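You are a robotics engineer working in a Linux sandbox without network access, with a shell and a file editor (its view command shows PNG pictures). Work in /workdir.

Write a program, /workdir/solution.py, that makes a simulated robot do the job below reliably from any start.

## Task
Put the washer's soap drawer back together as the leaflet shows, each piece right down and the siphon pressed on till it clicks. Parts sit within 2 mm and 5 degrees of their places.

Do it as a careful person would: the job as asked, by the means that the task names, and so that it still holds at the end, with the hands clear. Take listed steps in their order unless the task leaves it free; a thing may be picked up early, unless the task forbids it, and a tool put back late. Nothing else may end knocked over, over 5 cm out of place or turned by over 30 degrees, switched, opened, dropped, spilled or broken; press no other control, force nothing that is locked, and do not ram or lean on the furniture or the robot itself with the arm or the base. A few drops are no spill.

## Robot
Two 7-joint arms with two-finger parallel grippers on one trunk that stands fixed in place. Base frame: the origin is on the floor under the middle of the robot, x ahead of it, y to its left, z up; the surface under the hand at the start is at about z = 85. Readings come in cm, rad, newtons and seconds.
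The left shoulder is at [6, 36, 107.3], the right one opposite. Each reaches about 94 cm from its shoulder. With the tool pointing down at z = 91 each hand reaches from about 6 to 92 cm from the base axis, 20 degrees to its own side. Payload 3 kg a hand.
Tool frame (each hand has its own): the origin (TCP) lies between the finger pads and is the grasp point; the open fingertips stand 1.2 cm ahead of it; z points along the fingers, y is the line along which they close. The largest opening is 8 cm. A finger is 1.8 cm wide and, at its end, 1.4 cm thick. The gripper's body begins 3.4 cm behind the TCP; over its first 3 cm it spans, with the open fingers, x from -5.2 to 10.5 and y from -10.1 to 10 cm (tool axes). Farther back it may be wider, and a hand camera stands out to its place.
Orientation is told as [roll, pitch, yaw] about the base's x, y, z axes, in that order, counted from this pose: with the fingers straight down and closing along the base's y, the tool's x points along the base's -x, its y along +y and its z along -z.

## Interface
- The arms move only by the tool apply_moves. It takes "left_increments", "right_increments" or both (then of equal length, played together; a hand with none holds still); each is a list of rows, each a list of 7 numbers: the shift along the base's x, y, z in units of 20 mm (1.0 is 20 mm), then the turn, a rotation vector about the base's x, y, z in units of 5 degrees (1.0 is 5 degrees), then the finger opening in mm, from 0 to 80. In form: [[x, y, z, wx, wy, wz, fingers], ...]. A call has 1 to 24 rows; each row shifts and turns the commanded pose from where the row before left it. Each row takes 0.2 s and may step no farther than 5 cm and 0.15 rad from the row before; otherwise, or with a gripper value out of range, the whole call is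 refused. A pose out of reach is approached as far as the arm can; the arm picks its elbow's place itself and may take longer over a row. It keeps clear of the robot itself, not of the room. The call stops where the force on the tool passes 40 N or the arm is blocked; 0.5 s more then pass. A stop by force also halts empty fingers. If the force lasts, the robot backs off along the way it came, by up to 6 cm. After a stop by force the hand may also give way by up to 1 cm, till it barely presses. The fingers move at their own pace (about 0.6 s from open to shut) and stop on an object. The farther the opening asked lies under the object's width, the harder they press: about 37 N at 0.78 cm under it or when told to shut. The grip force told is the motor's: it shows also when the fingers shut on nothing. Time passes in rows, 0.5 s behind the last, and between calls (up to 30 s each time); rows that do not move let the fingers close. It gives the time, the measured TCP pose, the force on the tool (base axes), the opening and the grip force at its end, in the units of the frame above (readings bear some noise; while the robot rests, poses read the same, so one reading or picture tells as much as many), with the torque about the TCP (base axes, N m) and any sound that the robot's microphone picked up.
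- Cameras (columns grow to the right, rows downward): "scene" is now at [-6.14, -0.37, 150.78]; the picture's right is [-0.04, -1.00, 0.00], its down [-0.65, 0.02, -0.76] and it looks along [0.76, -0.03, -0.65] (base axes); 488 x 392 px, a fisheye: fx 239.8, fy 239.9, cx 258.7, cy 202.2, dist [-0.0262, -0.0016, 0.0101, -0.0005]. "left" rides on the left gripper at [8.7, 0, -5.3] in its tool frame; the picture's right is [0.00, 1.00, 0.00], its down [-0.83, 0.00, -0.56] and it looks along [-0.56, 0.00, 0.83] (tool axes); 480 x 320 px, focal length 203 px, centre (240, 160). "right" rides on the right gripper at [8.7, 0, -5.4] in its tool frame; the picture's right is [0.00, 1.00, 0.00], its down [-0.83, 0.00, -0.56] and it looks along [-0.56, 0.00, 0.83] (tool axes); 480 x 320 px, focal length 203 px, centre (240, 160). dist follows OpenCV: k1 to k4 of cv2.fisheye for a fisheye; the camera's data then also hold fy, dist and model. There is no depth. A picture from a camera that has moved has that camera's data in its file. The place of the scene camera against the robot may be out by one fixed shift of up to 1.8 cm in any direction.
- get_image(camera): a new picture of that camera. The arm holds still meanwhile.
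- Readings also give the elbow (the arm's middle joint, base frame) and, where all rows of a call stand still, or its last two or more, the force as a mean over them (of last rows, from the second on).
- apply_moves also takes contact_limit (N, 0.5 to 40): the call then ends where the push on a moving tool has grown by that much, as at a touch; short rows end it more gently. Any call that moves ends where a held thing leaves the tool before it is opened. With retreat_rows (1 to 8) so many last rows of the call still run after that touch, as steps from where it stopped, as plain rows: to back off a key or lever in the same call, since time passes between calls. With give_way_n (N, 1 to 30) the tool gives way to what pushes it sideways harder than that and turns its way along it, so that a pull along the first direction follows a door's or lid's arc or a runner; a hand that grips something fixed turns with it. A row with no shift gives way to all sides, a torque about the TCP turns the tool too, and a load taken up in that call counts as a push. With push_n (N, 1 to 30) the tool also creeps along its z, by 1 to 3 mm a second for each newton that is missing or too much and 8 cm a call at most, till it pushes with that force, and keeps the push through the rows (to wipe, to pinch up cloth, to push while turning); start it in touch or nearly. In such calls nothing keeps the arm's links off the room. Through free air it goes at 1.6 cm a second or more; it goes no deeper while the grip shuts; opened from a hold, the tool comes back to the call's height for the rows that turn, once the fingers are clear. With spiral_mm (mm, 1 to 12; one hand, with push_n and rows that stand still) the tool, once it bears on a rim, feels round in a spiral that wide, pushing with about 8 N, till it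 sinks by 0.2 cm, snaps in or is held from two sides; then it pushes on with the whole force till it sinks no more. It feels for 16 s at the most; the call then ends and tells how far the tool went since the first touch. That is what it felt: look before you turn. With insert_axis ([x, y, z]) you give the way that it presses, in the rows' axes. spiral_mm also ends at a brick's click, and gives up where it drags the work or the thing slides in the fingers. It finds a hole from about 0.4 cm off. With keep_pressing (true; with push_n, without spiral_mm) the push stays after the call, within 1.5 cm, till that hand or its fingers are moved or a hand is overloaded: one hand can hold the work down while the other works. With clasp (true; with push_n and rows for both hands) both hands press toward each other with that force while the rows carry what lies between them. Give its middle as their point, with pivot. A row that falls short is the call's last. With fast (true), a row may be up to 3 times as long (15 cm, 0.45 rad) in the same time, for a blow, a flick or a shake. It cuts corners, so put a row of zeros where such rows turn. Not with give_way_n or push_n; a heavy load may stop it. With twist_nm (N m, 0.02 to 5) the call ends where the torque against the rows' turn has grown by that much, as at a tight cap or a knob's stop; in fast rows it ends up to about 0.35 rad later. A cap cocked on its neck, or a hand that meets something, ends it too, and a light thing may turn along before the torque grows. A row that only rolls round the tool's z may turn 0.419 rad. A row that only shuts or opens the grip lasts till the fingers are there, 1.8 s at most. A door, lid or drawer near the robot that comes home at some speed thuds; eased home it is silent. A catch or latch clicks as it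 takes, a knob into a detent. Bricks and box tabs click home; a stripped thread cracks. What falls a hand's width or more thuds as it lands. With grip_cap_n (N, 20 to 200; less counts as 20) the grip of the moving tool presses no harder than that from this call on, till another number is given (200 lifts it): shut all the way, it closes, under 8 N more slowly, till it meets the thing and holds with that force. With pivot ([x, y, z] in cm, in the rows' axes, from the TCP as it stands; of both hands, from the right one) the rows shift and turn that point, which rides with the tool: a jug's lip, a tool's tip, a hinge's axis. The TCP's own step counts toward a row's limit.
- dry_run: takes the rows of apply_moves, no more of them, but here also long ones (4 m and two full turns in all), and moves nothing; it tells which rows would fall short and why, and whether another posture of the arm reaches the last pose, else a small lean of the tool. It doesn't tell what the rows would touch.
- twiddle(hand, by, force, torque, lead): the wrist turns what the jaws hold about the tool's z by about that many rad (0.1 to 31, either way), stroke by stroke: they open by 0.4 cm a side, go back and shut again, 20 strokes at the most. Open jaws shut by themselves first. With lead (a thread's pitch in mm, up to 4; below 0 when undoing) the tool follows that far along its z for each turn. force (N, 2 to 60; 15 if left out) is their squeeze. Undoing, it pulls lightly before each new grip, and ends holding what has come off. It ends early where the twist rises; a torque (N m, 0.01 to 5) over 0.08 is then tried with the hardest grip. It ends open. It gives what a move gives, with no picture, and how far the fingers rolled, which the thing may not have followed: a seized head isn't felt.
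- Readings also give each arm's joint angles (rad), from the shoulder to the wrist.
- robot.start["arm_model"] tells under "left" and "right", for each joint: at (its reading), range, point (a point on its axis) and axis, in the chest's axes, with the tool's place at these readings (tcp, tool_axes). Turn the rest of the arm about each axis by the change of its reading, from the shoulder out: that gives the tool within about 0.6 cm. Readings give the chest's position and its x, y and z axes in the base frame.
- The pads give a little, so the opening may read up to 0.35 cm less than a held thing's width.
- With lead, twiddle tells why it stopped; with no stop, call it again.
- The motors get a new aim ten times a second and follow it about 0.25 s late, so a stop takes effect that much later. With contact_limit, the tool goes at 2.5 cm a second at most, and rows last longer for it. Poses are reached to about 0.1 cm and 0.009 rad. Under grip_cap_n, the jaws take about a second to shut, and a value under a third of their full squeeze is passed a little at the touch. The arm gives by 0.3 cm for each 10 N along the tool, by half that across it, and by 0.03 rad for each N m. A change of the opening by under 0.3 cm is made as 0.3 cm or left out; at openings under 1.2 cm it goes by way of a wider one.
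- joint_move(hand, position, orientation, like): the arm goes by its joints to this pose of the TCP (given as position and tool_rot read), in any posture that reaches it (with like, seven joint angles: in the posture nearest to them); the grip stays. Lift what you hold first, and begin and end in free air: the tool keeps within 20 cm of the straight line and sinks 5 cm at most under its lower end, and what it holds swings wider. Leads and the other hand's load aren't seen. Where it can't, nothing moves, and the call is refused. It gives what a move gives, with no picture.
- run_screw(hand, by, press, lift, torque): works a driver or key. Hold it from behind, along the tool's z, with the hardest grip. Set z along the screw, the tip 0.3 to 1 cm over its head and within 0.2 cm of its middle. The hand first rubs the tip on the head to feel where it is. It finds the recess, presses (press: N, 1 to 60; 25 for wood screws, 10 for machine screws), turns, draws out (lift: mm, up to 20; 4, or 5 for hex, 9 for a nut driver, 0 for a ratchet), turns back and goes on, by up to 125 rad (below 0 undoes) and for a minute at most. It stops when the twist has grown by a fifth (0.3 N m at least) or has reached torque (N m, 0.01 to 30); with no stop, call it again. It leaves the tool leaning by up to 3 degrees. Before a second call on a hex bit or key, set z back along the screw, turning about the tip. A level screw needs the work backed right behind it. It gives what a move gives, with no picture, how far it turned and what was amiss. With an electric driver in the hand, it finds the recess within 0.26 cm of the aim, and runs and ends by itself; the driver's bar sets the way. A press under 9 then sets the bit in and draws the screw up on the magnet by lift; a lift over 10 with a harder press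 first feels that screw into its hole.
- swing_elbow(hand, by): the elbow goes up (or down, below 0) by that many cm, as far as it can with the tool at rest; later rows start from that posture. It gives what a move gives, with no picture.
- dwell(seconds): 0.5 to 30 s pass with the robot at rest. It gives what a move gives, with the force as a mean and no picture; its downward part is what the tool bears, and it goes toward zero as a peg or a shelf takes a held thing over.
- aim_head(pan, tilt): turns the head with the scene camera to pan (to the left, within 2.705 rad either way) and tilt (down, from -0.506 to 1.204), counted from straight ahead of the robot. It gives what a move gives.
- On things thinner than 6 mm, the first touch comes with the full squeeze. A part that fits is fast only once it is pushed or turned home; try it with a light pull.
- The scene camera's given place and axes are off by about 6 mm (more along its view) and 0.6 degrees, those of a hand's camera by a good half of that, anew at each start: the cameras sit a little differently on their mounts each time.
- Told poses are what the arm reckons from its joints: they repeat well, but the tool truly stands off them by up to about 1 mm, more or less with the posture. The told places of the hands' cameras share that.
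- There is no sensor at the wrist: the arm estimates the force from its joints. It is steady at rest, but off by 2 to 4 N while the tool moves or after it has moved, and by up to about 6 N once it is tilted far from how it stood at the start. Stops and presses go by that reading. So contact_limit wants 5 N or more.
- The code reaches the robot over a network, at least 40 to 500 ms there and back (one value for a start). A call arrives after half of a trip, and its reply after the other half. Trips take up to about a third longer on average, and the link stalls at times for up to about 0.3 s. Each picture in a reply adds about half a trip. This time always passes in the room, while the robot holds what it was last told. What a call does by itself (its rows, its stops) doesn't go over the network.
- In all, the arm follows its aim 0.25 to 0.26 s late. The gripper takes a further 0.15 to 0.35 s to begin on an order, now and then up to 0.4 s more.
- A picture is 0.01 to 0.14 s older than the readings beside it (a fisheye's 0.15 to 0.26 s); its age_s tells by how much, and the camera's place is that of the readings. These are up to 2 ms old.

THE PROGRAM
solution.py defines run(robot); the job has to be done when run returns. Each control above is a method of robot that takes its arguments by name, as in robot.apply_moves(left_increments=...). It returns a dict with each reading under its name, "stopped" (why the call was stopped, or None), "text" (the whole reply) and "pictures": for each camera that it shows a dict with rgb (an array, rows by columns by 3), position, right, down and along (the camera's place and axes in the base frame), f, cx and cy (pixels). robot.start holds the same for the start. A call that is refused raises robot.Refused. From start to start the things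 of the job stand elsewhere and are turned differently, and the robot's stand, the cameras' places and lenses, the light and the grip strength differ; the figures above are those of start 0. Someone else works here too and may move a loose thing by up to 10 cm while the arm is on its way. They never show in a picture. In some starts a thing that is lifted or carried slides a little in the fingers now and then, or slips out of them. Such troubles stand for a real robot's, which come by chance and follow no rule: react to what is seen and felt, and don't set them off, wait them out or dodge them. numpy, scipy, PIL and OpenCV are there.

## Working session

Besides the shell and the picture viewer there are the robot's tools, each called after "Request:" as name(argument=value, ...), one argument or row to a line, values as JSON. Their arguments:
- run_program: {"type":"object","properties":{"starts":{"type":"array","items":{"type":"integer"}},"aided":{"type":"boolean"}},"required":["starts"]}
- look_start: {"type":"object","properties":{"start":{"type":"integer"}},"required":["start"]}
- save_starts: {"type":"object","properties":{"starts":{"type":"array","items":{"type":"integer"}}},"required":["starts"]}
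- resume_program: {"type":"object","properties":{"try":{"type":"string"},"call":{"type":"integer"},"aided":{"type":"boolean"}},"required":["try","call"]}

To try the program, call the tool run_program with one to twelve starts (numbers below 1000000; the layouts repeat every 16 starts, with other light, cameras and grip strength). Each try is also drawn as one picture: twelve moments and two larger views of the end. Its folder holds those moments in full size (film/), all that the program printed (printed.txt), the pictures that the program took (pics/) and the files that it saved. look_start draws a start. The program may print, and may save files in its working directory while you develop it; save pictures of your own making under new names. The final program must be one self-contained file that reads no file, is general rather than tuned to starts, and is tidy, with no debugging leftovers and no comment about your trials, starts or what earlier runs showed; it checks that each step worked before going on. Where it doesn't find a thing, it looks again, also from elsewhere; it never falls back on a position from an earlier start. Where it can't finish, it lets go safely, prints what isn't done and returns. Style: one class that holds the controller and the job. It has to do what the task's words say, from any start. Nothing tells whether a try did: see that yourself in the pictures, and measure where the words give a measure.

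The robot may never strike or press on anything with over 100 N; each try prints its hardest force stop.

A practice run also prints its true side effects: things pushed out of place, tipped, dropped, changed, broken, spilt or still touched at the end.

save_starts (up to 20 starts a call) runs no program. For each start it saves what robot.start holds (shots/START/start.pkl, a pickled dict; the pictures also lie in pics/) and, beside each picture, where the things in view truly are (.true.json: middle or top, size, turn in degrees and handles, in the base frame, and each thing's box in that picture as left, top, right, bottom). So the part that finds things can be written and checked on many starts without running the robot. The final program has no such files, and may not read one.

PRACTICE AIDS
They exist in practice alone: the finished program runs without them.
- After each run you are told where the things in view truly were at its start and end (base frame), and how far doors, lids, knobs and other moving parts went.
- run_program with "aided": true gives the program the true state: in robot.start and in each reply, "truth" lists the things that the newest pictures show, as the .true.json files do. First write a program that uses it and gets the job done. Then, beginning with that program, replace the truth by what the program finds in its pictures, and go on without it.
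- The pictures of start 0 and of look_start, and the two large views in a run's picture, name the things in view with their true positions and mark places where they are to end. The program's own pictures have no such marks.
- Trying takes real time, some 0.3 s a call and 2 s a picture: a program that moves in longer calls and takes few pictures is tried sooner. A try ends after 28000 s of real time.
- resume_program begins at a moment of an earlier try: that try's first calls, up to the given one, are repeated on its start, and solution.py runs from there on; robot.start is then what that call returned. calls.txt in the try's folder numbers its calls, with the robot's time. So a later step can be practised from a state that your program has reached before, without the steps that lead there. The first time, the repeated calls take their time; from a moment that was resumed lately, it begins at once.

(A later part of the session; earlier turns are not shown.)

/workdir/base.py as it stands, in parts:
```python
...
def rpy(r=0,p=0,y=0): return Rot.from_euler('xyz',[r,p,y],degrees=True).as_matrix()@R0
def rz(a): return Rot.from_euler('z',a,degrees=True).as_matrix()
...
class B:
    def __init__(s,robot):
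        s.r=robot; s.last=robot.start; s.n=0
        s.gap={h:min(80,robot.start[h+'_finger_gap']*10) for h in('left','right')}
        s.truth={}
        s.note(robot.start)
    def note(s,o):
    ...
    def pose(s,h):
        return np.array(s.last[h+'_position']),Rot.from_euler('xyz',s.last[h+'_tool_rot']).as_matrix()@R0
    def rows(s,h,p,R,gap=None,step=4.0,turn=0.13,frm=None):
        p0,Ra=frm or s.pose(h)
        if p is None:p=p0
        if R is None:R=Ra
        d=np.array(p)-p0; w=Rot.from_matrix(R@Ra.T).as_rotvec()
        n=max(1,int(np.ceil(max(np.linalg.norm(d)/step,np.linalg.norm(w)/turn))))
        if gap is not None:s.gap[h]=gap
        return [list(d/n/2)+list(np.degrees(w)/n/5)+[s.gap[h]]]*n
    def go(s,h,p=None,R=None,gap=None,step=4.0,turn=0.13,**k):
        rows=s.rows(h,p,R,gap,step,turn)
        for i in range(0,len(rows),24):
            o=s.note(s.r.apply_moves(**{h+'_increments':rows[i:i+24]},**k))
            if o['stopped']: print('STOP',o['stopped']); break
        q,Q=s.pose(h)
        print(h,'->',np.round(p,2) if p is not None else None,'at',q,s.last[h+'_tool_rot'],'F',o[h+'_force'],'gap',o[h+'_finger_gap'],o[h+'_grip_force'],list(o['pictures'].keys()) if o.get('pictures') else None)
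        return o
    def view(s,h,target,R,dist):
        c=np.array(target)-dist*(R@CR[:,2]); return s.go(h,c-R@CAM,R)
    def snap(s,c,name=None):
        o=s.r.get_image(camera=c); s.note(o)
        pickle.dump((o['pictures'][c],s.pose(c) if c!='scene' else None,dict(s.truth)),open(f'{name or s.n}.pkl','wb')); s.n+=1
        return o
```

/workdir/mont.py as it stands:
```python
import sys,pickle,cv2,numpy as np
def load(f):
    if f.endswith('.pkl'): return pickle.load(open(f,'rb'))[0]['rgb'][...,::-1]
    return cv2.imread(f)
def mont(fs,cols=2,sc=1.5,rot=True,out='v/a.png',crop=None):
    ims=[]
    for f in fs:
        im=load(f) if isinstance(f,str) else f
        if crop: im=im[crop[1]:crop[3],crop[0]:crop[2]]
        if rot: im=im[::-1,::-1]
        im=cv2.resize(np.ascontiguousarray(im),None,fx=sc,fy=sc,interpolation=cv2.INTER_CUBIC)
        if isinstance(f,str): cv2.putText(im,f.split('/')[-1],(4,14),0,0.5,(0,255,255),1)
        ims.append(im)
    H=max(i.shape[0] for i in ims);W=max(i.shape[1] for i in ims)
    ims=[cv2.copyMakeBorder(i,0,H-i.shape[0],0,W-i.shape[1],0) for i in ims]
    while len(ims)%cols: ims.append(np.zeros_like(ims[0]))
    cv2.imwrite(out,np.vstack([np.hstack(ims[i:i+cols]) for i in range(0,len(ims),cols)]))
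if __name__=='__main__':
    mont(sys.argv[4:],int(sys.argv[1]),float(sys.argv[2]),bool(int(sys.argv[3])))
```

View /workdir/v/a.png

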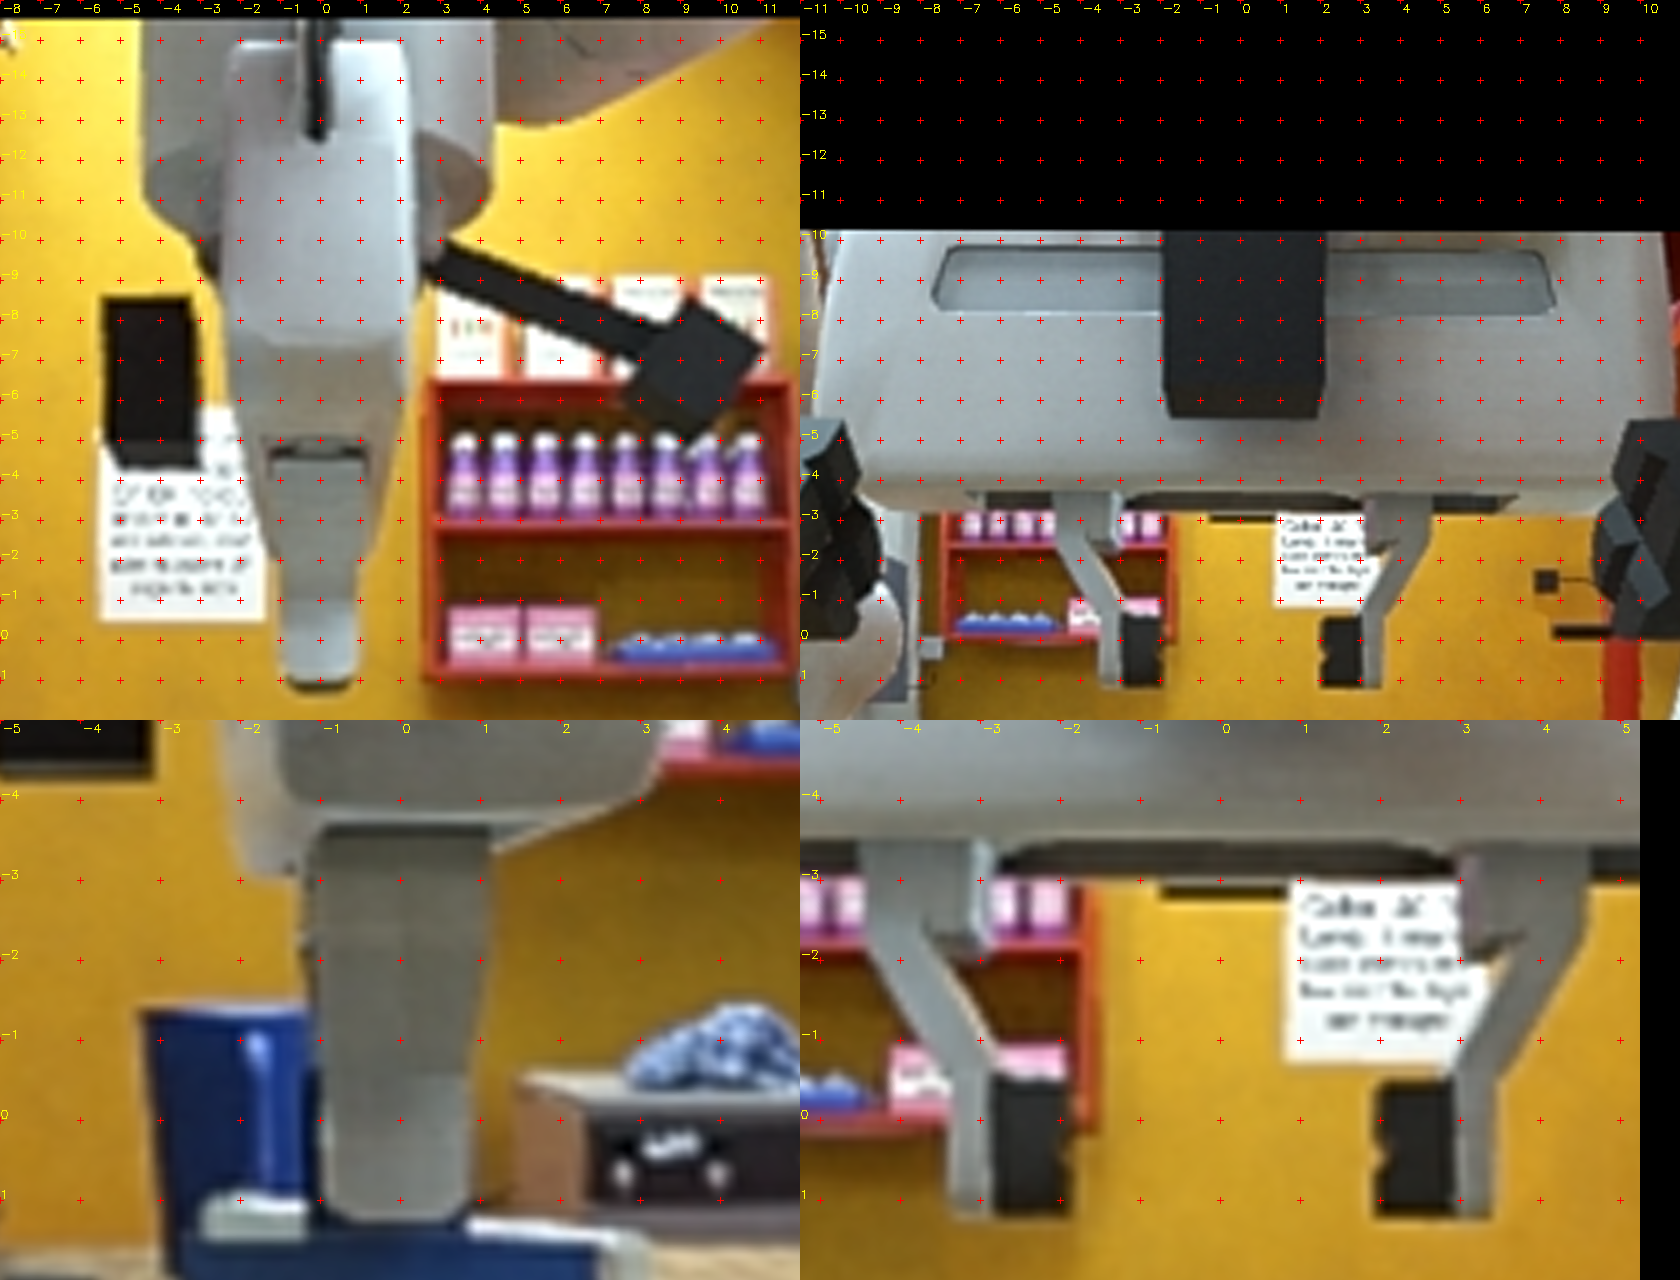

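```bash
cd /workdir
python3 - <<'E'
s=open('/workdir/base.py').read()
s=s.replace("s.truth={}\n","s.truth={}; s.cmd={h:s.pose(h) for h in('left','right')}\n")
s=s.replace("p0,Ra=frm or s.pose(h)","p0,Ra=frm or s.cmd[h]")
s=s.replace("        if gap is not None:s.gap[h]=gap\n","        if gap is not None:s.gap[h]=gap\n        s.cmd[h]=(np.array(p,float),R)\n")
s=s.replace("print('STOP',o['stopped']); break","print('STOP',o['stopped']); s.cmd[h]=s.pose(h); break")
s=s.replace(",list(o['pictures'].keys()) if o.get('pictures') else None)",",[l for l in o['text'].split('\\n') if l.split(':')[0].split('_')[0] not in('time','left','right','chest position','chest axes','head pan, tilt') and 'allow a turn' not in l])")
open('/workdir/base.py','w').write(s)
E
cat > e4.py <<'E'
def run(robot):
    b=B(robot)
    T={k:np.array(v['centre']) for k,v in b.truth.items()}
    S=T['soap drawer shell']*[1,1,0]+[0,0,86.1]
    def tr(*n):
        for k in n: t=b.truth[k];print('   T',k,np.round(np.array(t['centre'])-S,2),t['yaw'],t['tilt'],t['foot_top_z'])
    P=T['softener siphon'];C=T['softener cover']
    b.go('left',[42,25,110])
    b.view('right',C,rpy(0,25,0),14);b.snap('right','c_top')
    b.view('right',C,rz(88)@rpy(0,-25,0),14);b.snap('right','c_side')
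    b.view('right',P,rpy(0,0,0),16);p=b.snap('right','p_top')['pictures']['right']
    im=p['rgb'].astype(float);v,u=np.nonzero(im[...,2]-im[...,:2].max(2)>30)
    d=p['along']+((u-239.5)/203)[:,None]*p['right']+((v-159.5)/203)[:,None]*p['down']
    X=p['position']+d*((87-p['position'][2])/d[:,2])[:,None];X=X[np.linalg.norm(X-P,axis=1)<3.8][:,:2];X-=X.mean(0)
    a=np.linalg.svd(X,full_matrices=False)[2][0]
    if ((X@a)**3).sum()<0:a=-a
    ang=np.degrees(np.arctan2(a[1],a[0]));ang=(ang+90)%360-90;print('siphon dir',ang);a=np.r_[a,0]
    g=P-2.0*a;g[2]=87.45
    b.go('right',g+[0,0,12],rpy(0,0,ang/2),gap=35);b.go('right',g+[0,0,6],rpy(0,0,ang));b.go('right',g,step=2);b.go('right',gap=0);b.snap('right','p_grip')
    b.go('right',g+[0,0,10],step=2);b.snap('right','p_up')
    H=np.array([45,-2,97.])
    b.go('right',H,rpy(0,0,90));Rr=rpy(0,-45,90);b.go('right',H,Rr);b.snap('right','p_hand');tr('softener siphon')
    ax=-Rr[:,0];tip=H+5.45*ax+.45*Rr[:,2]
    Rl=rpy(0,-45,-90)
    b.go('left',tip+10*ax,Rl,gap=35);b.snap('left','p_handL0')
    b.go('left',tip+3*ax,step=2);b.snap('left','p_handL1');b.snap('right','p_handR1')
    b.go('left',tip-.6*ax,step=1);b.go('left',gap=0);b.snap('left','p_handL2');b.snap('right','p_handR2')
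    b.go('right',gap=40);b.go('right',H-10*Rr[:,2]);tr('softener siphon')
    b.go('right',S+[0,-26,12],rpy(0,-25,90))
    p=S+[3,-7.2,12.5]
    b.go('left',p,rpy());b.snap('left','p_overL');b.snap('right','p_overR');tr('softener siphon')
    e=S+[3,-7.2,0]-b.truth['softener siphon']['centre'];e[2]=0;p=p+e
    b.go('left',p-[0,0,2]);b.snap('left','p_overL2');tr('softener siphon')
    b.go('left',p-[0,0,7],step=1,contact_limit=7);b.snap('left','p_in');tr('softener siphon')
    for f in(15,25,35):
        o=b.go('left',np.array(b.pose('left')[0])-[0,0,1.0],step=.2,contact_limit=f);b.snap('left',f'p_in{f}');tr('softener siphon')
        if 'click' in o['text']:print(o);break
    b.go('left',gap=30);b.go('left',p+[0,0,3]);b.snap('left','p_done');tr('softener siphon','soap drawer shell')
    # front
    F=T['drawer front'];y=b.truth['drawer front']['yaw'];n=rz(y)[:,0]
    g=F-.35*n;g[2]=92.55
    b.go('left',g+[0,0,8],rpy(0,0,y+90),gap=35);b.go('left',g,step=2);b.go('left',gap=0);b.go('left',g+[0,0,10],step=2)
    b.go('left',[45,8,105],rpy());b.go('left',[45,8,105],rpy(-60,0,0));b.go('right',[45,-15,100],rpy(0,-70,90));b.snap('right','f_under')
    b.go('right',[50,-7,102],rpy(0,-70,90));b.snap('right','f_under2');b.go('right',[40,-7,102],rpy(0,-70,90));b.snap('right','f_under3')
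    b.go('right',[45,-20,105]);b.go('left',None,rpy());b.go('right',S+[0,-8,16],rpy(0,-25,90))
    p=S+[0,10.85,12]
    b.go('left',p+[0,0,3]);b.go('left',p);b.snap('left','f_overL');b.snap('right','f_overR');tr('drawer front','soap drawer shell')
    b.go('left',p-[0,0,6],step=1,contact_limit=10);b.snap('left','f_inL');tr('drawer front','soap drawer shell')
    b.go('left',gap=30);b.go('left',p+[0,10,6]);b.snap('right','f_done');tr('drawer front','soap drawer shell')
    # cover
    y=b.truth['softener cover']['yaw'];n=rz(y)[:,0];g=C-2.1*n;g[2]=88.45
    b.go('right',g+[0,0,12],rpy(0,0,y-180),gap=25);b.go('right',g,step=2);b.go('right',gap=0);b.snap('right','c_grip');b.go('right',g+[0,0,11],step=2)
    b.go('right',[45,-8,103],rpy(0,0,0));b.go('right',None,rpy(60,0,0));b.go('left',[45,8,100],rpy(0,-70,-90));b.snap('left','c_under');b.go('right',None,rpy(0,0,0));b.snap('left','c_sideL')
    b.go('left',[45,25,110],rpy())
    p=S+[3,-5.25+2.1,11]
    b.go('right',p,rpy(0,0,90));b.snap('right','c_over');tr('softener cover')
    b.go('right',p-[0,0,6],step=1,contact_limit=10);b.snap('right','c_in');tr('softener cover','soap drawer shell')
    b.go('right',gap=25);b.go('right',p+[0,0,3]);b.snap('right','c_done');tr('softener cover','soap drawer shell')
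E
cat base.py e4.py > solution.py
```

```text
(no output)
```

Request:
run_program(
  starts=[11],
  aided=true,
)

```text
start 11: the program ran to its end; ended at 111 s after 88 calls; force stops 0; side effects: none; picture: runs/006_start11/film.png
truly, at the start (base frame, cm): liquid gate middle [55.3, 16.5, 89.4], turned -90.0 degrees; drawer divider middle [63.8, 16.5, 89.4], turned -90.0 degrees; softener cover middle [54.7, -17.4, 87.3], turned 178.0 degrees; drawer front middle [60.7, 21.8, 89.6], turned -72.0 degrees; softener siphon middle [61.7, -25.1, 87.0], turned -149.0 degrees; button press lever middle [84.3, -15.1, 114.2], turned to -0.0 degrees (shut 0.0, open 45.0); laundry brush middle [56.0, 38.0, 87.1], turned -80.0 degrees; soap drawer shell middle [60.5, -0.2, 88.6], turned -90.0 degrees; press ram middle [85.0, -12.0, 99.8], slid to -0.0 (shut 0.0, open 5.2); drawer kit board middle [60.5, 1.0, 86.2], turned -90.0 degrees; leaflet middle [76.7, 15.0, 99.7], turned -90.0 degrees; ultrasonic timer middle [80.7, -36.5, 89.6], turned to 0.0 degrees (shut 0.0, open 270.0); laundry soap bar middle [56.0, 55.0, 86.7], turned -75.0 degrees; button blank middle [56.0, -48.0, 85.9], turned -90.0 degrees; belt buckle middle [60.5, -49.0, 85.7], turned -90.0 degrees
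truly, at the end (base frame, cm): liquid gate middle [55.3, 16.5, 89.4], turned -90.0 degrees; drawer divider middle [63.8, 16.5, 89.4], turned -90.0 degrees; softener cover middle [63.4, -5.4, 92.1], turned -90.0 degrees; drawer front middle [60.5, 11.4, 89.8], turned -90.0 degrees; softener siphon middle [63.9, -14.9, 87.0], turned 4.0 degrees; soap drawer shell middle [60.5, 0.9, 88.6], turned -90.0 degrees; drawer kit board middle [60.5, 1.0, 86.2], turned -90.0 degrees; leaflet middle [76.7, 15.0, 99.7], turned -90.0 degrees; button press lever middle [84.3, -15.1, 114.2], turned to -0.0 degrees (shut 0.0, open 45.0); laundry brush middle [56.0, 38.0, 87.1], turned -80.0 degrees; ultrasonic timer middle [80.7, -36.5, 89.6], turned to 0.0 degrees (shut 0.0, open 270.0); laundry soap bar middle [56.0, 55.0, 86.7], turned -75.0 degrees
truly, parts that move: button press lever turns from 0 (shut) to 45 (open) degrees: -0 at the start, -0 to -0 on the way, -0 at the end; press ram slides from 0 (shut) to 52 (open) mm: -0 at the start, -0 to -0 on the way, -0 at the end; ultrasonic timer turns from 0 (shut) to 270 (open) degrees: 0 at the start, 0 to 0 on the way, 0 at the end; sealer arm turns from -28 (shut) to 0 (open) degrees: -28 at the start, -28 to -28 on the way, -28 at the end; till drawer slides from 0 (shut) to 140 (open) mm: 0 at the start, 0 to 0 on the way, 0 at the end
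e commanded pose now lies on the row's line, as far along as the tool got"]
   T drawer front [-0.1 10.5  3.7] -90.0 1 [86.3, 93.3]
   T soap drawer shell [0.  0.  2.5] -90.0 0 [86.1, 91.1]
left -> None at [60.43 10.64 92.72] [0.0, 0.002, 0.002] F [1.4, 1.8, 0.1] gap 2.97 0.1 []
left -> [ 60.5   20.65 104.1 ] at [ 60.48  20.68 104.06] [-0.002, 0.0, 0.002] F [0.2, -0.6, -1.5] gap 2.97 0.1 []
   T drawer front [ 0.  11.6  3.7] -90.0 1 [86.2, 93.3]
   T soap drawer shell [0.  1.1 2.5] -90.0 0 [86.1, 91.1]
right -> [ 56.8  -17.47 100.45] at [ 56.77 -17.29 100.3 ] [0.005, 0.0, -0.039] F [-0.3, 0.6, 1.0] gap 2.49 0.0 []
right -> [ 56.8  -17.47  88.45] at [ 56.74 -17.36  88.34] [0.005, 0.0, -0.035] F [0.7, 0.5, 0.8] gap 2.49 0.1 []
right -> None at [ 56.74 -17.36  88.34] [0.005, 0.0, -0.035] F [0.6, 0.5, 0.7] gap 0.73 26.6 []
right -> [ 56.8  -17.47  99.45] at [ 56.69 -17.41  99.26] [0.005, 0.0, -0.035] F [2.0, 0.4, -0.6] gap 0.73 26.1 []
right -> [ 45  -8 103] at [ 44.86  -7.88 102.93] [0.002, -0.001, 0.0] F [0.0, 0.2, 0.3] gap 0.73 26.2 []
right -> None at [ 44.85  -7.92 102.83] [1.052, 0.002, -0.003] F [-0.2, 0.7, 4.7] gap 0.73 26.1 []
left -> [ 45   8 100] at [45.07  8.08 99.95] [0.005, -1.225, -1.58] F [2.8, -2.9, 0.7] gap 2.97 0.0 []
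right -> None at [ 44.89  -7.98 102.85] [0.002, -0.005, 0.0] F [1.2, 1.4, 0.3] gap 0.73 25.7 []
left -> [ 45  25 110] at [ 45.08  25.04 110.11] [0.0, -0.005, 0.0] F [0.1, 0.2, -2.2] gap 2.97 0.0 []
right -> [63.5  -3.35 97.1 ] at [63.44 -3.21 96.93] [0.005, -0.002, 1.569] F [-0.2, -0.5, 0.0] gap 0.73 25.8 []
   T softener cover [ 2.9 -5.2  9.9] -90.0 0 [94.7, 97.2]
STOP stopped in row 6 (right hand): the force on the tool changed by as much as was asked; the commanded pose now lies on the row's line, as far along as the tool got
right -> [63.5  -3.35 91.1 ] at [63.39 -3.2  92.89] [0.0, 0.004, 1.567] F [0.6, 0.6, 1.1] gap 0.73 26.0 ["stopped in row 6 (right hand): the force on the tool changed by as much as was asked; the commanded pose now lies on the row's line, as far along as the tool got"]
   T softener cover [ 2.9 -5.2  6. ] -90.0 4 [90.5, 93.7]
   T soap drawer shell [0.  1.1 2.5] -90.0 0 [86.1, 91.1]
right -> None at [63.38 -3.21 92.88] [0.002, 0.004, 1.567] F [0.5, 0.5, 0.3] gap 2.55 0.0 []
right -> [ 63.5   -3.35 100.1 ] at [ 63.5   -3.47 100.08] [0.004, -0.004, 1.567] F [1.7, -0.2, -0.2] gap 2.55 0.2 []
   T softener cover [ 2.9 -5.2  6. ] -90.0 4 [90.5, 93.7]
   T soap drawer shell [0.  1.1 2.5] -90.0 0 [86.1, 91.1]
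```

```bash
cd /workdir; head -62 runs/006_start11/printed.txt | cut -c1-190;  python3 -c "
from mont import *
d='runs/006_start11/'
mont([d+n+'.pkl' for n in 'p_grip p_hand p_handL1 p_handR2 p_overL2 p_overR f_under2 f_overL f_overR f_inL c_under c_over'.split()],3,1.15,True)
"
```

```text
left -> [ 42  25 110] at [ 42.04  24.97 109.96] [0.0, -0.002, 0.0] F [-0.2, 0.6, -0.6] gap 8.01 0.0 []
right -> [ 58.1 -17.4  92.6] at [ 58.09 -17.37  92.67] [0.002, 0.436, 0.0] F [-0.1, -0.6, 0.9] gap 8.01 0.1 []
right -> [ 54.63 -19.27  93.31] at [ 54.61 -19.16  93.25] [-0.002, -0.435, 1.538] F [0.6, -0.1, 0.9] gap 8.01 0.1 []
right -> [ 61.42 -25.1   94.89] at [ 61.29 -25.    94.88] [0.002, 0.002, -0.002] F [-0.3, 1.1, 0.1] gap 8.01 0.0 []
siphon dir 35.94348138448632
right -> [ 60.08 -26.27  99.45] at [ 59.96 -26.2   99.41] [0.002, -0.004, 0.312] F [1.4, 1.3, 0.0] gap 3.5 0.0 []
right -> [ 60.08 -26.27  93.45] at [ 60.01 -26.18  93.36] [0.002, 0.0, 0.626] F [-0.2, -0.5, 0.5] gap 3.5 0.1 []
right -> [ 60.08 -26.27  87.45] at [ 59.98 -26.23  87.44] [0.004, 0.001, 0.626] F [0.6, 0.3, 1.7] gap 3.5 0.1 []
right -> None at [ 59.99 -26.24  87.44] [0.004, 0.001, 0.626] F [0.7, 0.3, 1.5] gap 1.29 26.0 []
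right -> [ 60.08 -26.27  97.45] at [ 59.94 -26.25  97.41] [0.004, 0.001, 0.626] F [0.2, -0.1, -1.6] gap 1.29 25.8 []
right -> [45. -2. 97.] at [44.82 -2.02 96.94] [0.003, -0.003, 1.574] F [1.2, -1.6, 0.2] gap 1.29 26.0 []
right -> [45. -2. 97.] at [44.87 -1.97 96.95] [-0.004, -0.784, 1.574] F [0.2, 0.5, 1.5] gap 1.29 26.0 []
   T softener siphon [-15.6   0.   12. ] -91.0 135 [95.1, 101.2]
left -> [ 45.     9.24 107.61] at [ 44.97   9.13 107.61] [0.0, -0.786, -1.573] F [2.1, -0.4, 0.7] gap 3.5 0.0 []
left -> [ 45.     4.29 102.66] at [ 44.99   4.2  102.66] [-0.002, -0.786, -1.567] F [0.2, 0.3, 0.4] gap 3.5 0.0 []
left -> [ 45.     1.75 100.11] at [ 44.89   1.7  100.15] [-0.004, -0.786, -1.567] F [0.3, 0.1, -0.4] gap 3.5 0.1 []
left -> None at [ 44.89   1.69 100.13] [-0.004, -0.786, -1.567] F [0.5, -0.3, -0.4] gap 1.76 25.9 []
right -> None at [44.86 -1.98 96.93] [-0.002, -0.782, 1.572] F [0.5, 0.4, 3.9] gap 3.98 0.0 []
right -> [ 45.    -9.07 104.07] at [ 44.85  -9.05 103.93] [-0.002, -0.782, 1.571] F [-0.9, 1.3, 2.5] gap 3.98 0.2 []
   T softener siphon [-15.6   0.   12. ] -91.0 135 [95.1, 101.2]
right -> [ 60.5 -26.2  98.1] at [ 60.33 -26.21  98.09] [0.007, -0.435, 1.574] F [0.8, 0.7, 1.9] gap 3.98 0.0 []
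left -> [63.5 -7.4 98.6] at [63.47 -7.42 98.54] [-0.002, -0.002, 0.0] F [-1.3, 1.5, -1.4] gap 1.76 25.9 []
   T softener siphon [ 2.9 -7.2  9.7] -1.0 180 [92.4, 99.2]
left -> [63.6 -7.4 96.6] at [63.58 -7.45 96.52] [0.0, 0.0, -0.002] F [0.5, 0.8, -1.7] gap 1.76 26.6 []
   T softener siphon [ 3.  -7.2  7.7] -1.0 180 [90.4, 97.2]
STOP stopped in row 2 (left hand): the force on the tool changed by as much as was asked; the commanded pose now lies on the row's line, as far along as the tool got
left -> [63.6 -7.4 91.6] at [63.54 -7.48 95.64] [0.0, 0.0, -0.002] F [-0.7, 0.8, 1.2] gap 1.76 25.5 ["stopped in row 2 (left hand): the force on the tool changed by as much as was asked; the
   T softener siphon [ 2.9 -7.3  6.8] -1.0 180 [89.5, 96.3]
STOP stopped in row 5 (left hand): the force on the tool changed by as much as was asked; the commanded pose now lies on the row's line, as far along as the tool got
left -> [63.54 -7.48 94.64] at [63.56 -7.51 95.64] [0.0, 0.0, -0.002] F [-1.3, 1.1, 0.2] gap 1.76 26.4 ["stopped in row 5 (left hand): the force on the tool changed by as much as was asked; 
   T softener siphon [ 3.  -7.3  6.8] -1.0 179 [89.5, 96.3]
left -> [63.56 -7.51 94.64] at [63.57 -7.46 95.62] [-0.002, -0.003, -0.002] F [-3.1, 3.0, 17.1] gap 1.76 25.8 []
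   T softener siphon [ 3.  -7.2  6.8] -1.0 179 [89.5, 96.3]
left -> [63.57 -7.46 94.62] at [63.58 -7.46 95.62] [-0.004, -0.005, -0.001] F [-3.1, 3.0, 17.4] gap 1.76 25.7 []
   T softener siphon [ 3.  -7.2  6.8] -1.0 179 [89.5, 96.3]
left -> None at [63.58 -7.45 95.62] [-0.002, -0.004, 0.0] F [-1.1, 1.0, 1.0] gap 2.97 0.0 []
left -> [ 63.6  -7.4 101.6] at [ 63.59  -7.36 101.57] [-0.002, -0.004, 0.0] F [0.6, 1.1, -0.7] gap 2.97 0.2 []
   T softener siphon [ 2.9 -7.2  6.8] -1.0 180 [89.5, 96.3]
   T soap drawer shell [0.  0.  2.5] -90.0 0 [86.1, 91.1]
left -> [ 60.59  22.13 100.55] at [ 60.51  22.19 100.49] [-0.001, 0.0, 0.314] F [0.5, -0.5, 0.3] gap 3.47 0.0 []
left -> [60.59 22.13 92.55] at [60.58 22.17 92.54] [0.0, 0.0, 0.314] F [-0.6, 1.5, -1.1] gap 3.47 0.1 []
left -> None at [60.59 22.17 92.56] [0.002, 0.0, 0.314] F [-0.6, 1.3, -0.8] gap 1.57 26.3 []
left -> [ 60.59  22.13 102.55] at [ 60.49  22.16 102.46] [0.002, 0.002, 0.314] F [0.1, -0.8, -1.7] gap 1.57 25.5 []
left -> [ 45   8 105] at [ 44.97   7.99 104.94] [0.002, 0.002, -0.002] F [1.9, 1.5, -1.4] gap 1.57 25.9 []
left -> [ 45   8 105] at [ 44.93   8.01 104.99] [-1.045, 0.002, 0.0] F [1.1, -0.4, -1.2] gap 1.57 25.9 []
right -> [ 45 -15 100] at [ 44.87 -15.    99.92] [0.007, -1.22, 1.565] F [0.6, 0.7, 3.1] gap 3.98 0.1 []
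right -> [ 50  -7 102] at [ 49.87  -6.96 101.92] [0.014, -1.22, 1.562] F [-1.1, 0.5, 2.9] gap 3.98 0.1 []
right -> [ 40  -7 102] at [ 39.86  -6.98 101.84] [0.003, -1.22, 1.567] F [2.1, 2.6, 5.7] gap 3.98 0.1 []
right -> [ 45 -20 105] at [ 44.88 -19.9  104.94] [0.004, -1.22, 1.573] F [1.6, 2.3, 4.5] gap 3.98 0.2 []
left -> None at [ 44.98   8.   104.96] [0.0, -0.003, 0.001] F [-0.6, 1.2, -1.2] gap 1.57 26.5 []
right -> [ 60.5  -8.2 102.1] at [ 60.4   -8.13 102.07] [0.009, -0.438, 1.567] F [-1.7, -0.8, 1.1] gap 3.98 0.1 []
left -> [ 60.5   10.65 101.1 ] at [ 60.45  10.64 101.02] [-0.004, -0.002, 0.002] F [-0.8, 0.8, -1.9] gap 1.57 25.5 []
left -> [60.5  10.65 98.1 ] at [60.46 10.71 98.09] [-0.004, -0.002, 0.002] F [-0.2, 2.8, -1.6] gap 1.57 26.2 []
   T drawer front [-0.1 10.5  9. ] -90.0 0 [91.6, 98.6]
   T soap drawer shell [0.  0.  2.5] -90.0 0 [86.1, 91.1]
STOP stopped in row 6 (left hand): the force on the tool changed by as much as was asked; the commanded pose now lies on the row's line, as far along as the tool got
left -> [60.5  10.65 92.1 ] at [60.43 10.64 92.72] [0.0, 0.002, 0.002] F [1.2, 2.2, 1.3] gap 1.57 26.1 ["stopped in row 6 (left hand): the force on the tool changed by as much as was asked; 
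   T drawer front [-0.1 10.5  3.7] -90.0 1 [86.3, 93.3]
   T soap drawer shell [0.  0.  2.5] -90.0 0 [86.1, 91.1]
left -> None at [60.43 10.64 92.72] [0.0, 0.002, 0.002] F [1.4, 1.8, 0.1] gap 2.97 0.1 []
left -> [ 60.5   20.65 104.1 ] at [ 60.48  20.68 104.06] [-0.002, 0.0, 0.002] F [0.2, -0.6, -1.5] gap 2.97 0.1 []
   T drawer front [ 0.  11.6  3.7] -90.0 1 [86.2, 93.3]
```

View /workdir/v/a.png

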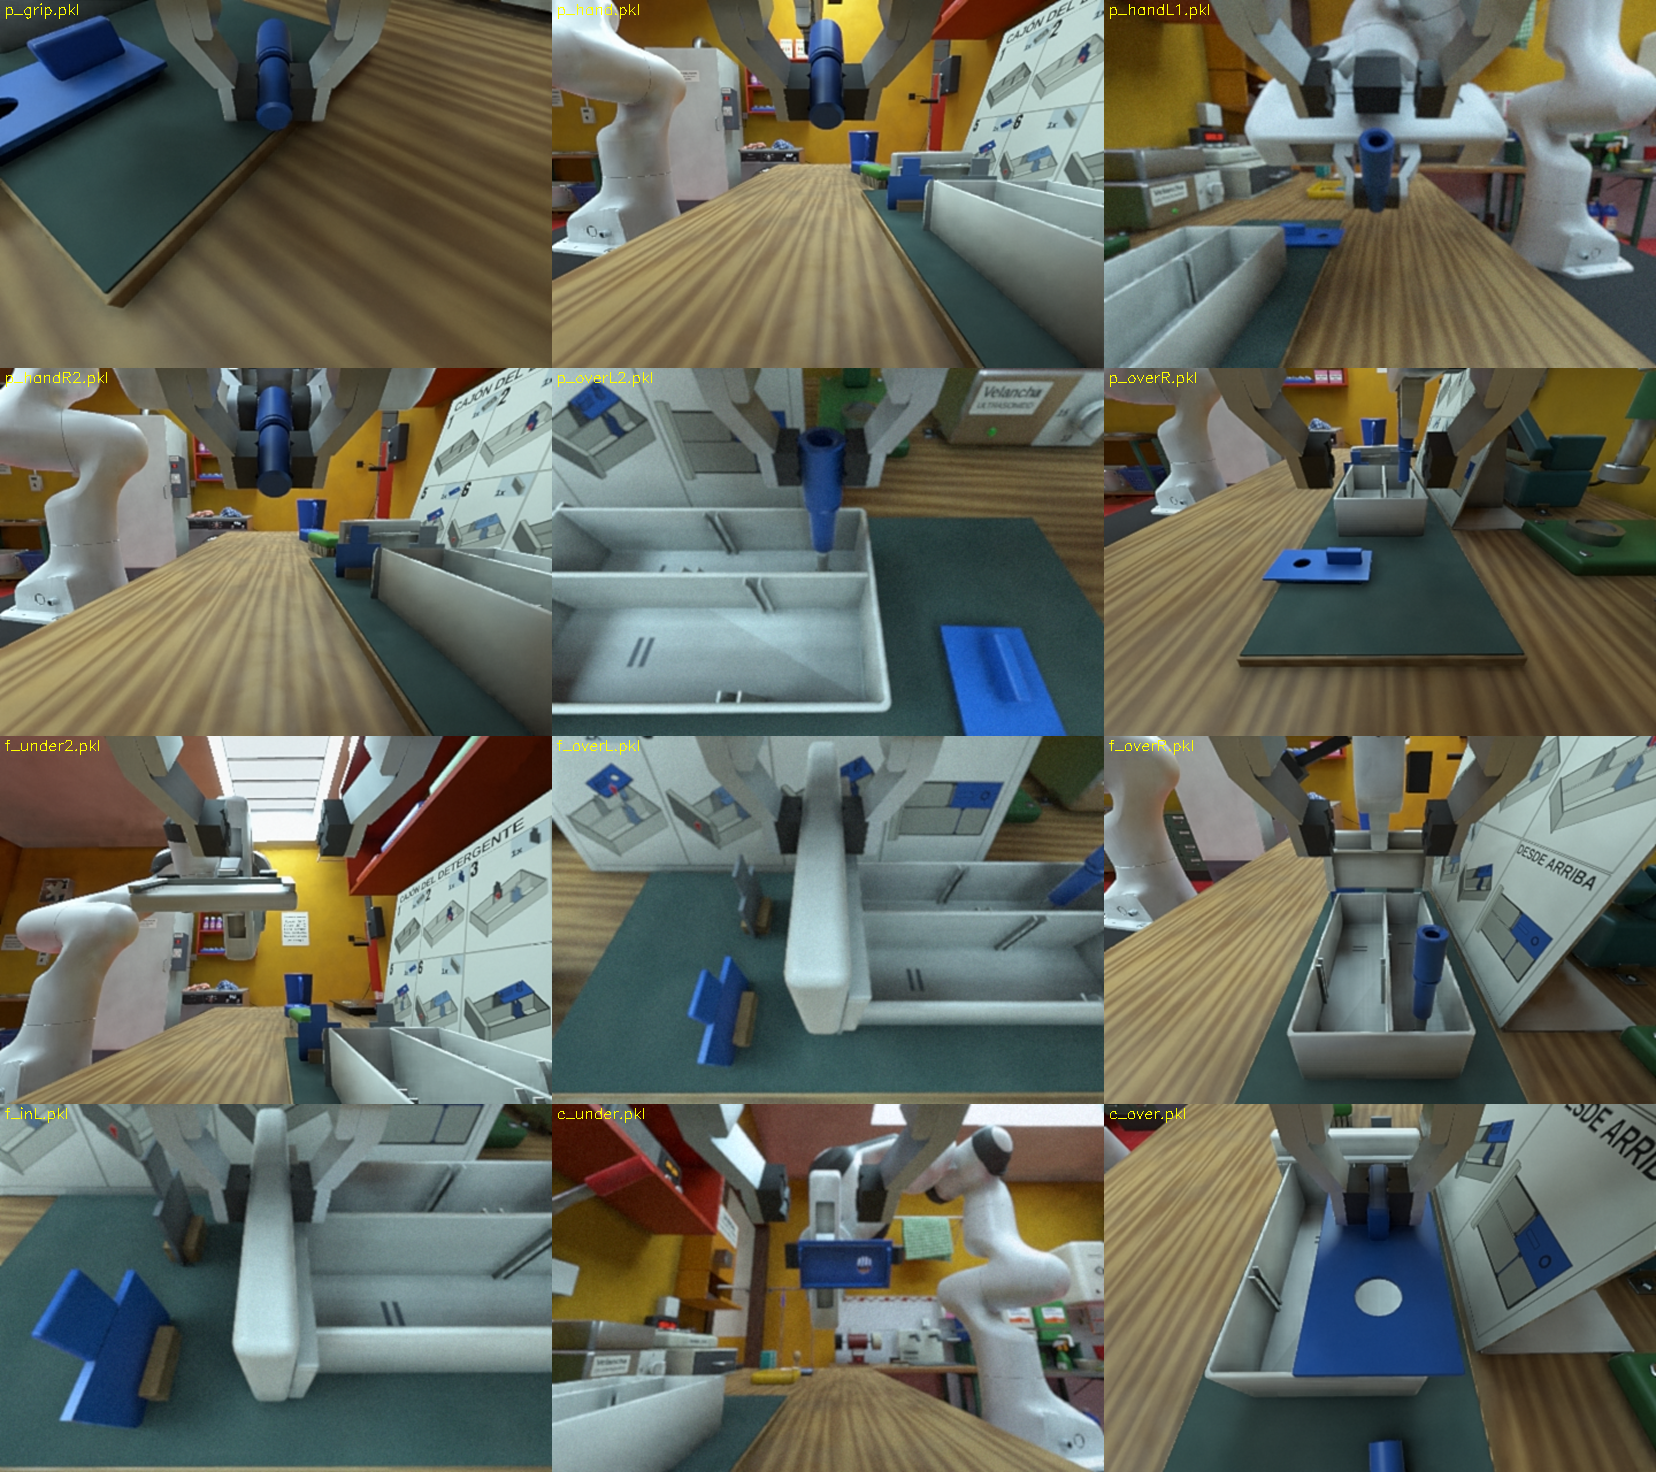

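```bash
cd /workdir
python3 -c "
from mont import *
d='runs/006_start11/'
def C(n,box,sc,g=(0,255)):
    im=load(d+n+'.pkl')[::-1,::-1][box[1]:box[3],box[0]:box[2]]
    im=np.clip((im.astype(float)-g[0])*255/(g[1]-g[0]),0,255).astype(np.uint8)
    return cv2.resize(im,None,fx=sc,fy=sc,interpolation=cv2.INTER_CUBIC)
a=C('f_under2',(105,110,265,165),10,(40,220));b=C('f_under3',(215,110,375,165),10,(40,220))
c=C('c_under',(200,105,300,170),8,(0,160));e=C('c_sideL',(190,95,290,160),8,(0,160))
cv2.imwrite('v/a.png',np.vstack([a,b,np.hstack([c,e])]))
"
```

```text
(no output)
```

View /workdir/v/a.png

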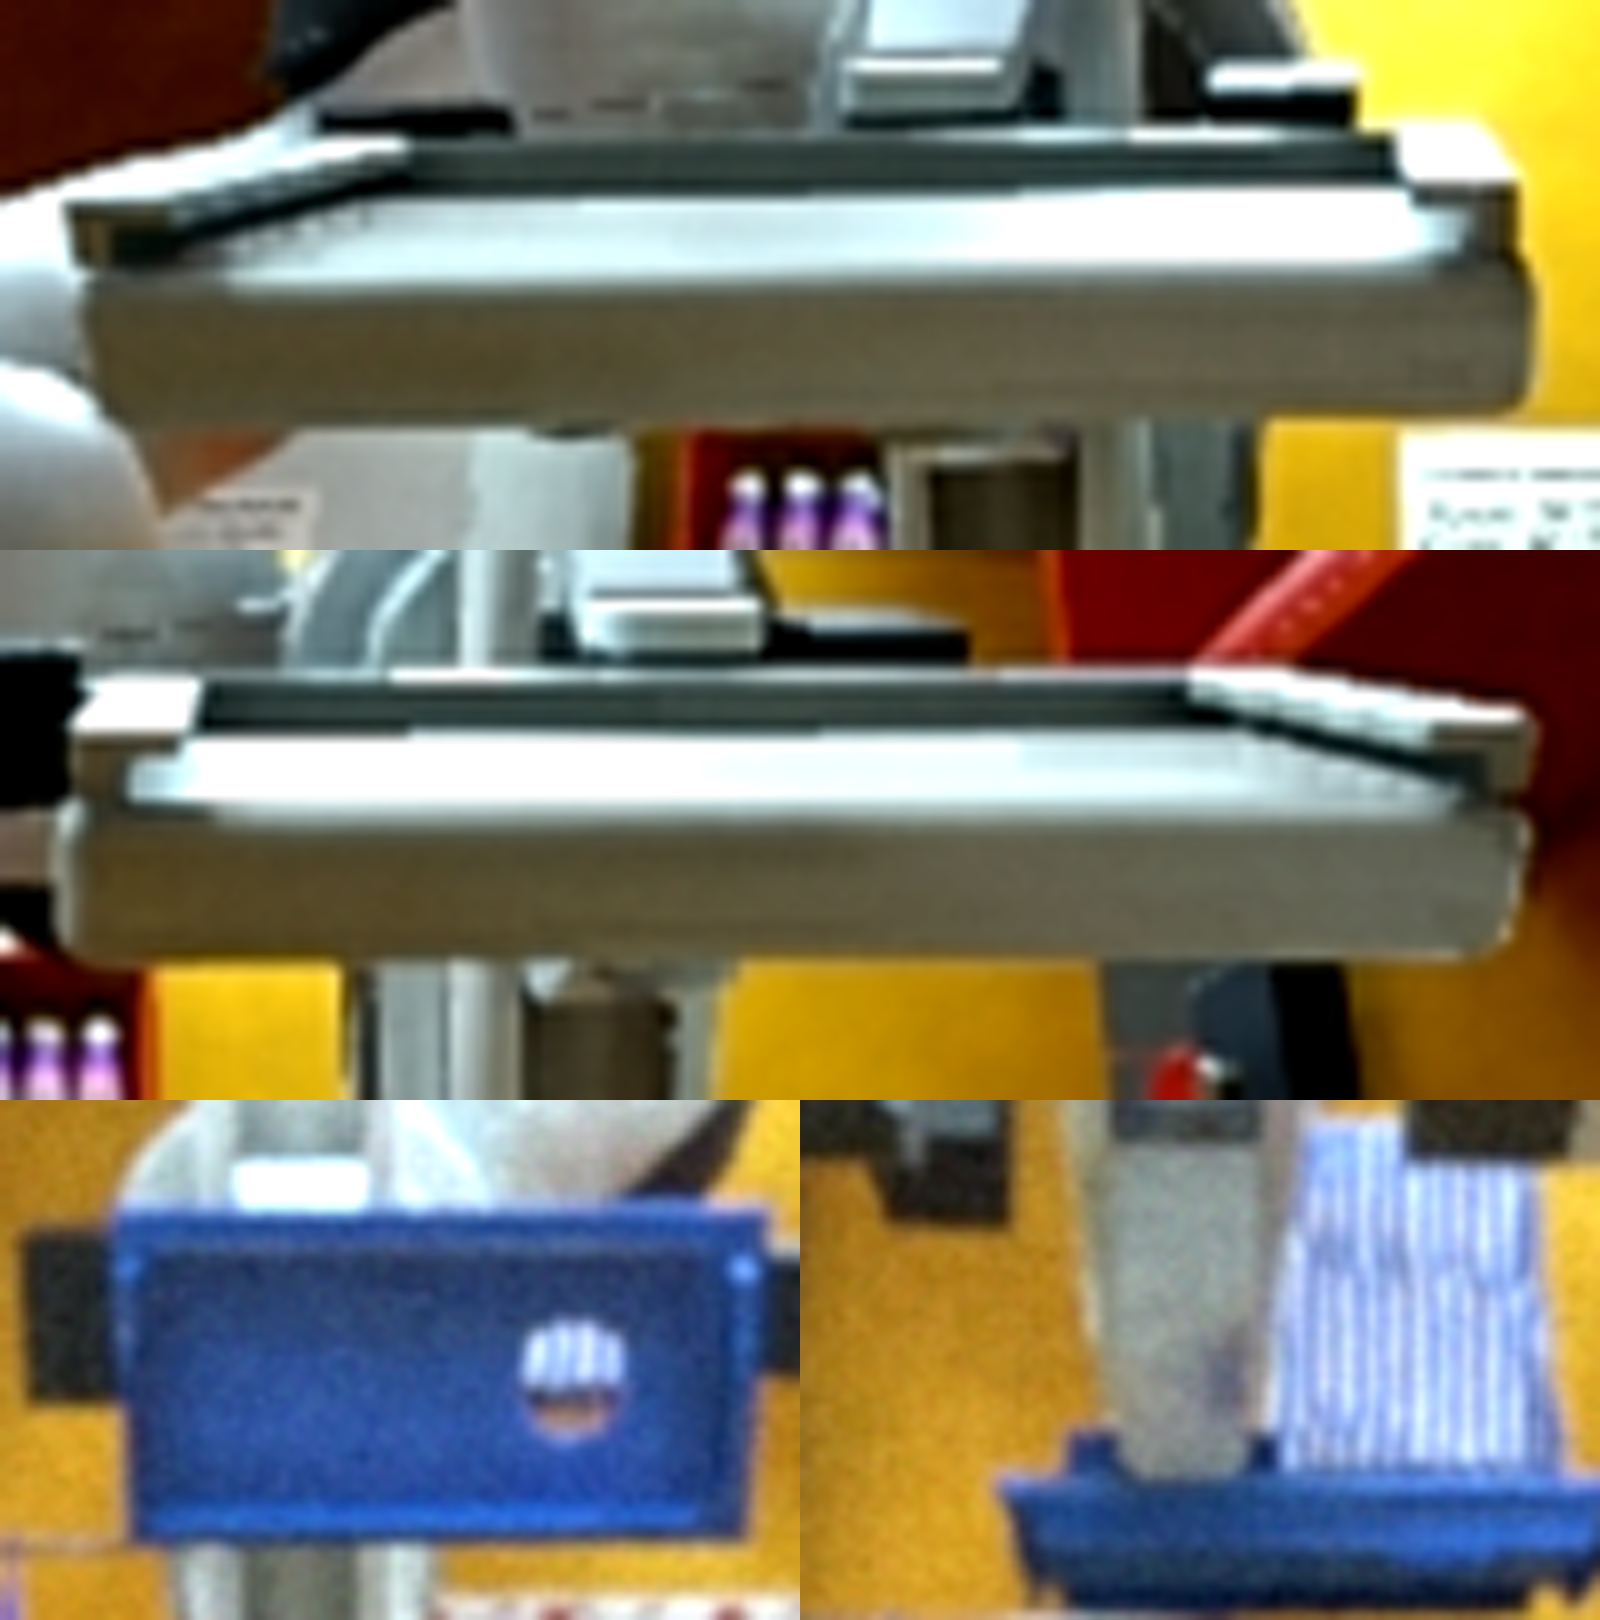

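```bash
cd /workdir
cat > e5.py <<'E'
def run(robot):
    b=B(robot)
    T={k:np.array(v['centre']) for k,v in b.truth.items()}
    Bd=T['drawer kit board']*[1,1,0]+[0,0,85]
    b.go('left',[42,30,112])
    for i,(p,R) in enumerate([([0,-25,22],rpy(0,-40,0)),([0,-45,22],rpy(0,-40,0)),([2,-12,22],rpy(0,-40,0)),([6,-32,24],rpy(0,10,0)),([6,-50,24],rpy(0,10,0)),([4,-40,26],rpy(0,-45,70)),([4,-40,14],rpy(0,-45,70))]):
        b.go('right',Bd+p,R);b.snap('right',f'r{i}')
    b.go('right',[42,-30,112],rpy())
    for i,(p,R) in enumerate([([0,35,22],rpy(0,-40,0)),([0,42,24],rpy(0,10,0)),([0,50,22],rpy(0,-45,-70))]):
        b.go('left',Bd+p,R);b.snap('left',f'l{i}')
    b.go('left',[45,20,108],rpy())
    for r in ([[20,0,0,0,0,0,50]],[[0,0,0,0,0,30,50]],[[0,0,0,0,0,10,50],[0,0,0,0,0,10,50],[0,0,0,0,0,10,50]],[[5,0,0,0,0,-20,50],[0,0,-3,0,0,-20,50]],[[0,-25,0,0,0,0,50]]):
        o=robot.dry_run(left_increments=r);print({k:v for k,v in o.items() if k!='truth'})
    o=robot.aim_head(pan=0.0,tilt=0.8);print(o.keys(),o.get('pictures',{}).keys())
E
cat base.py e5.py > solution.py
```

```text
(no output)
```

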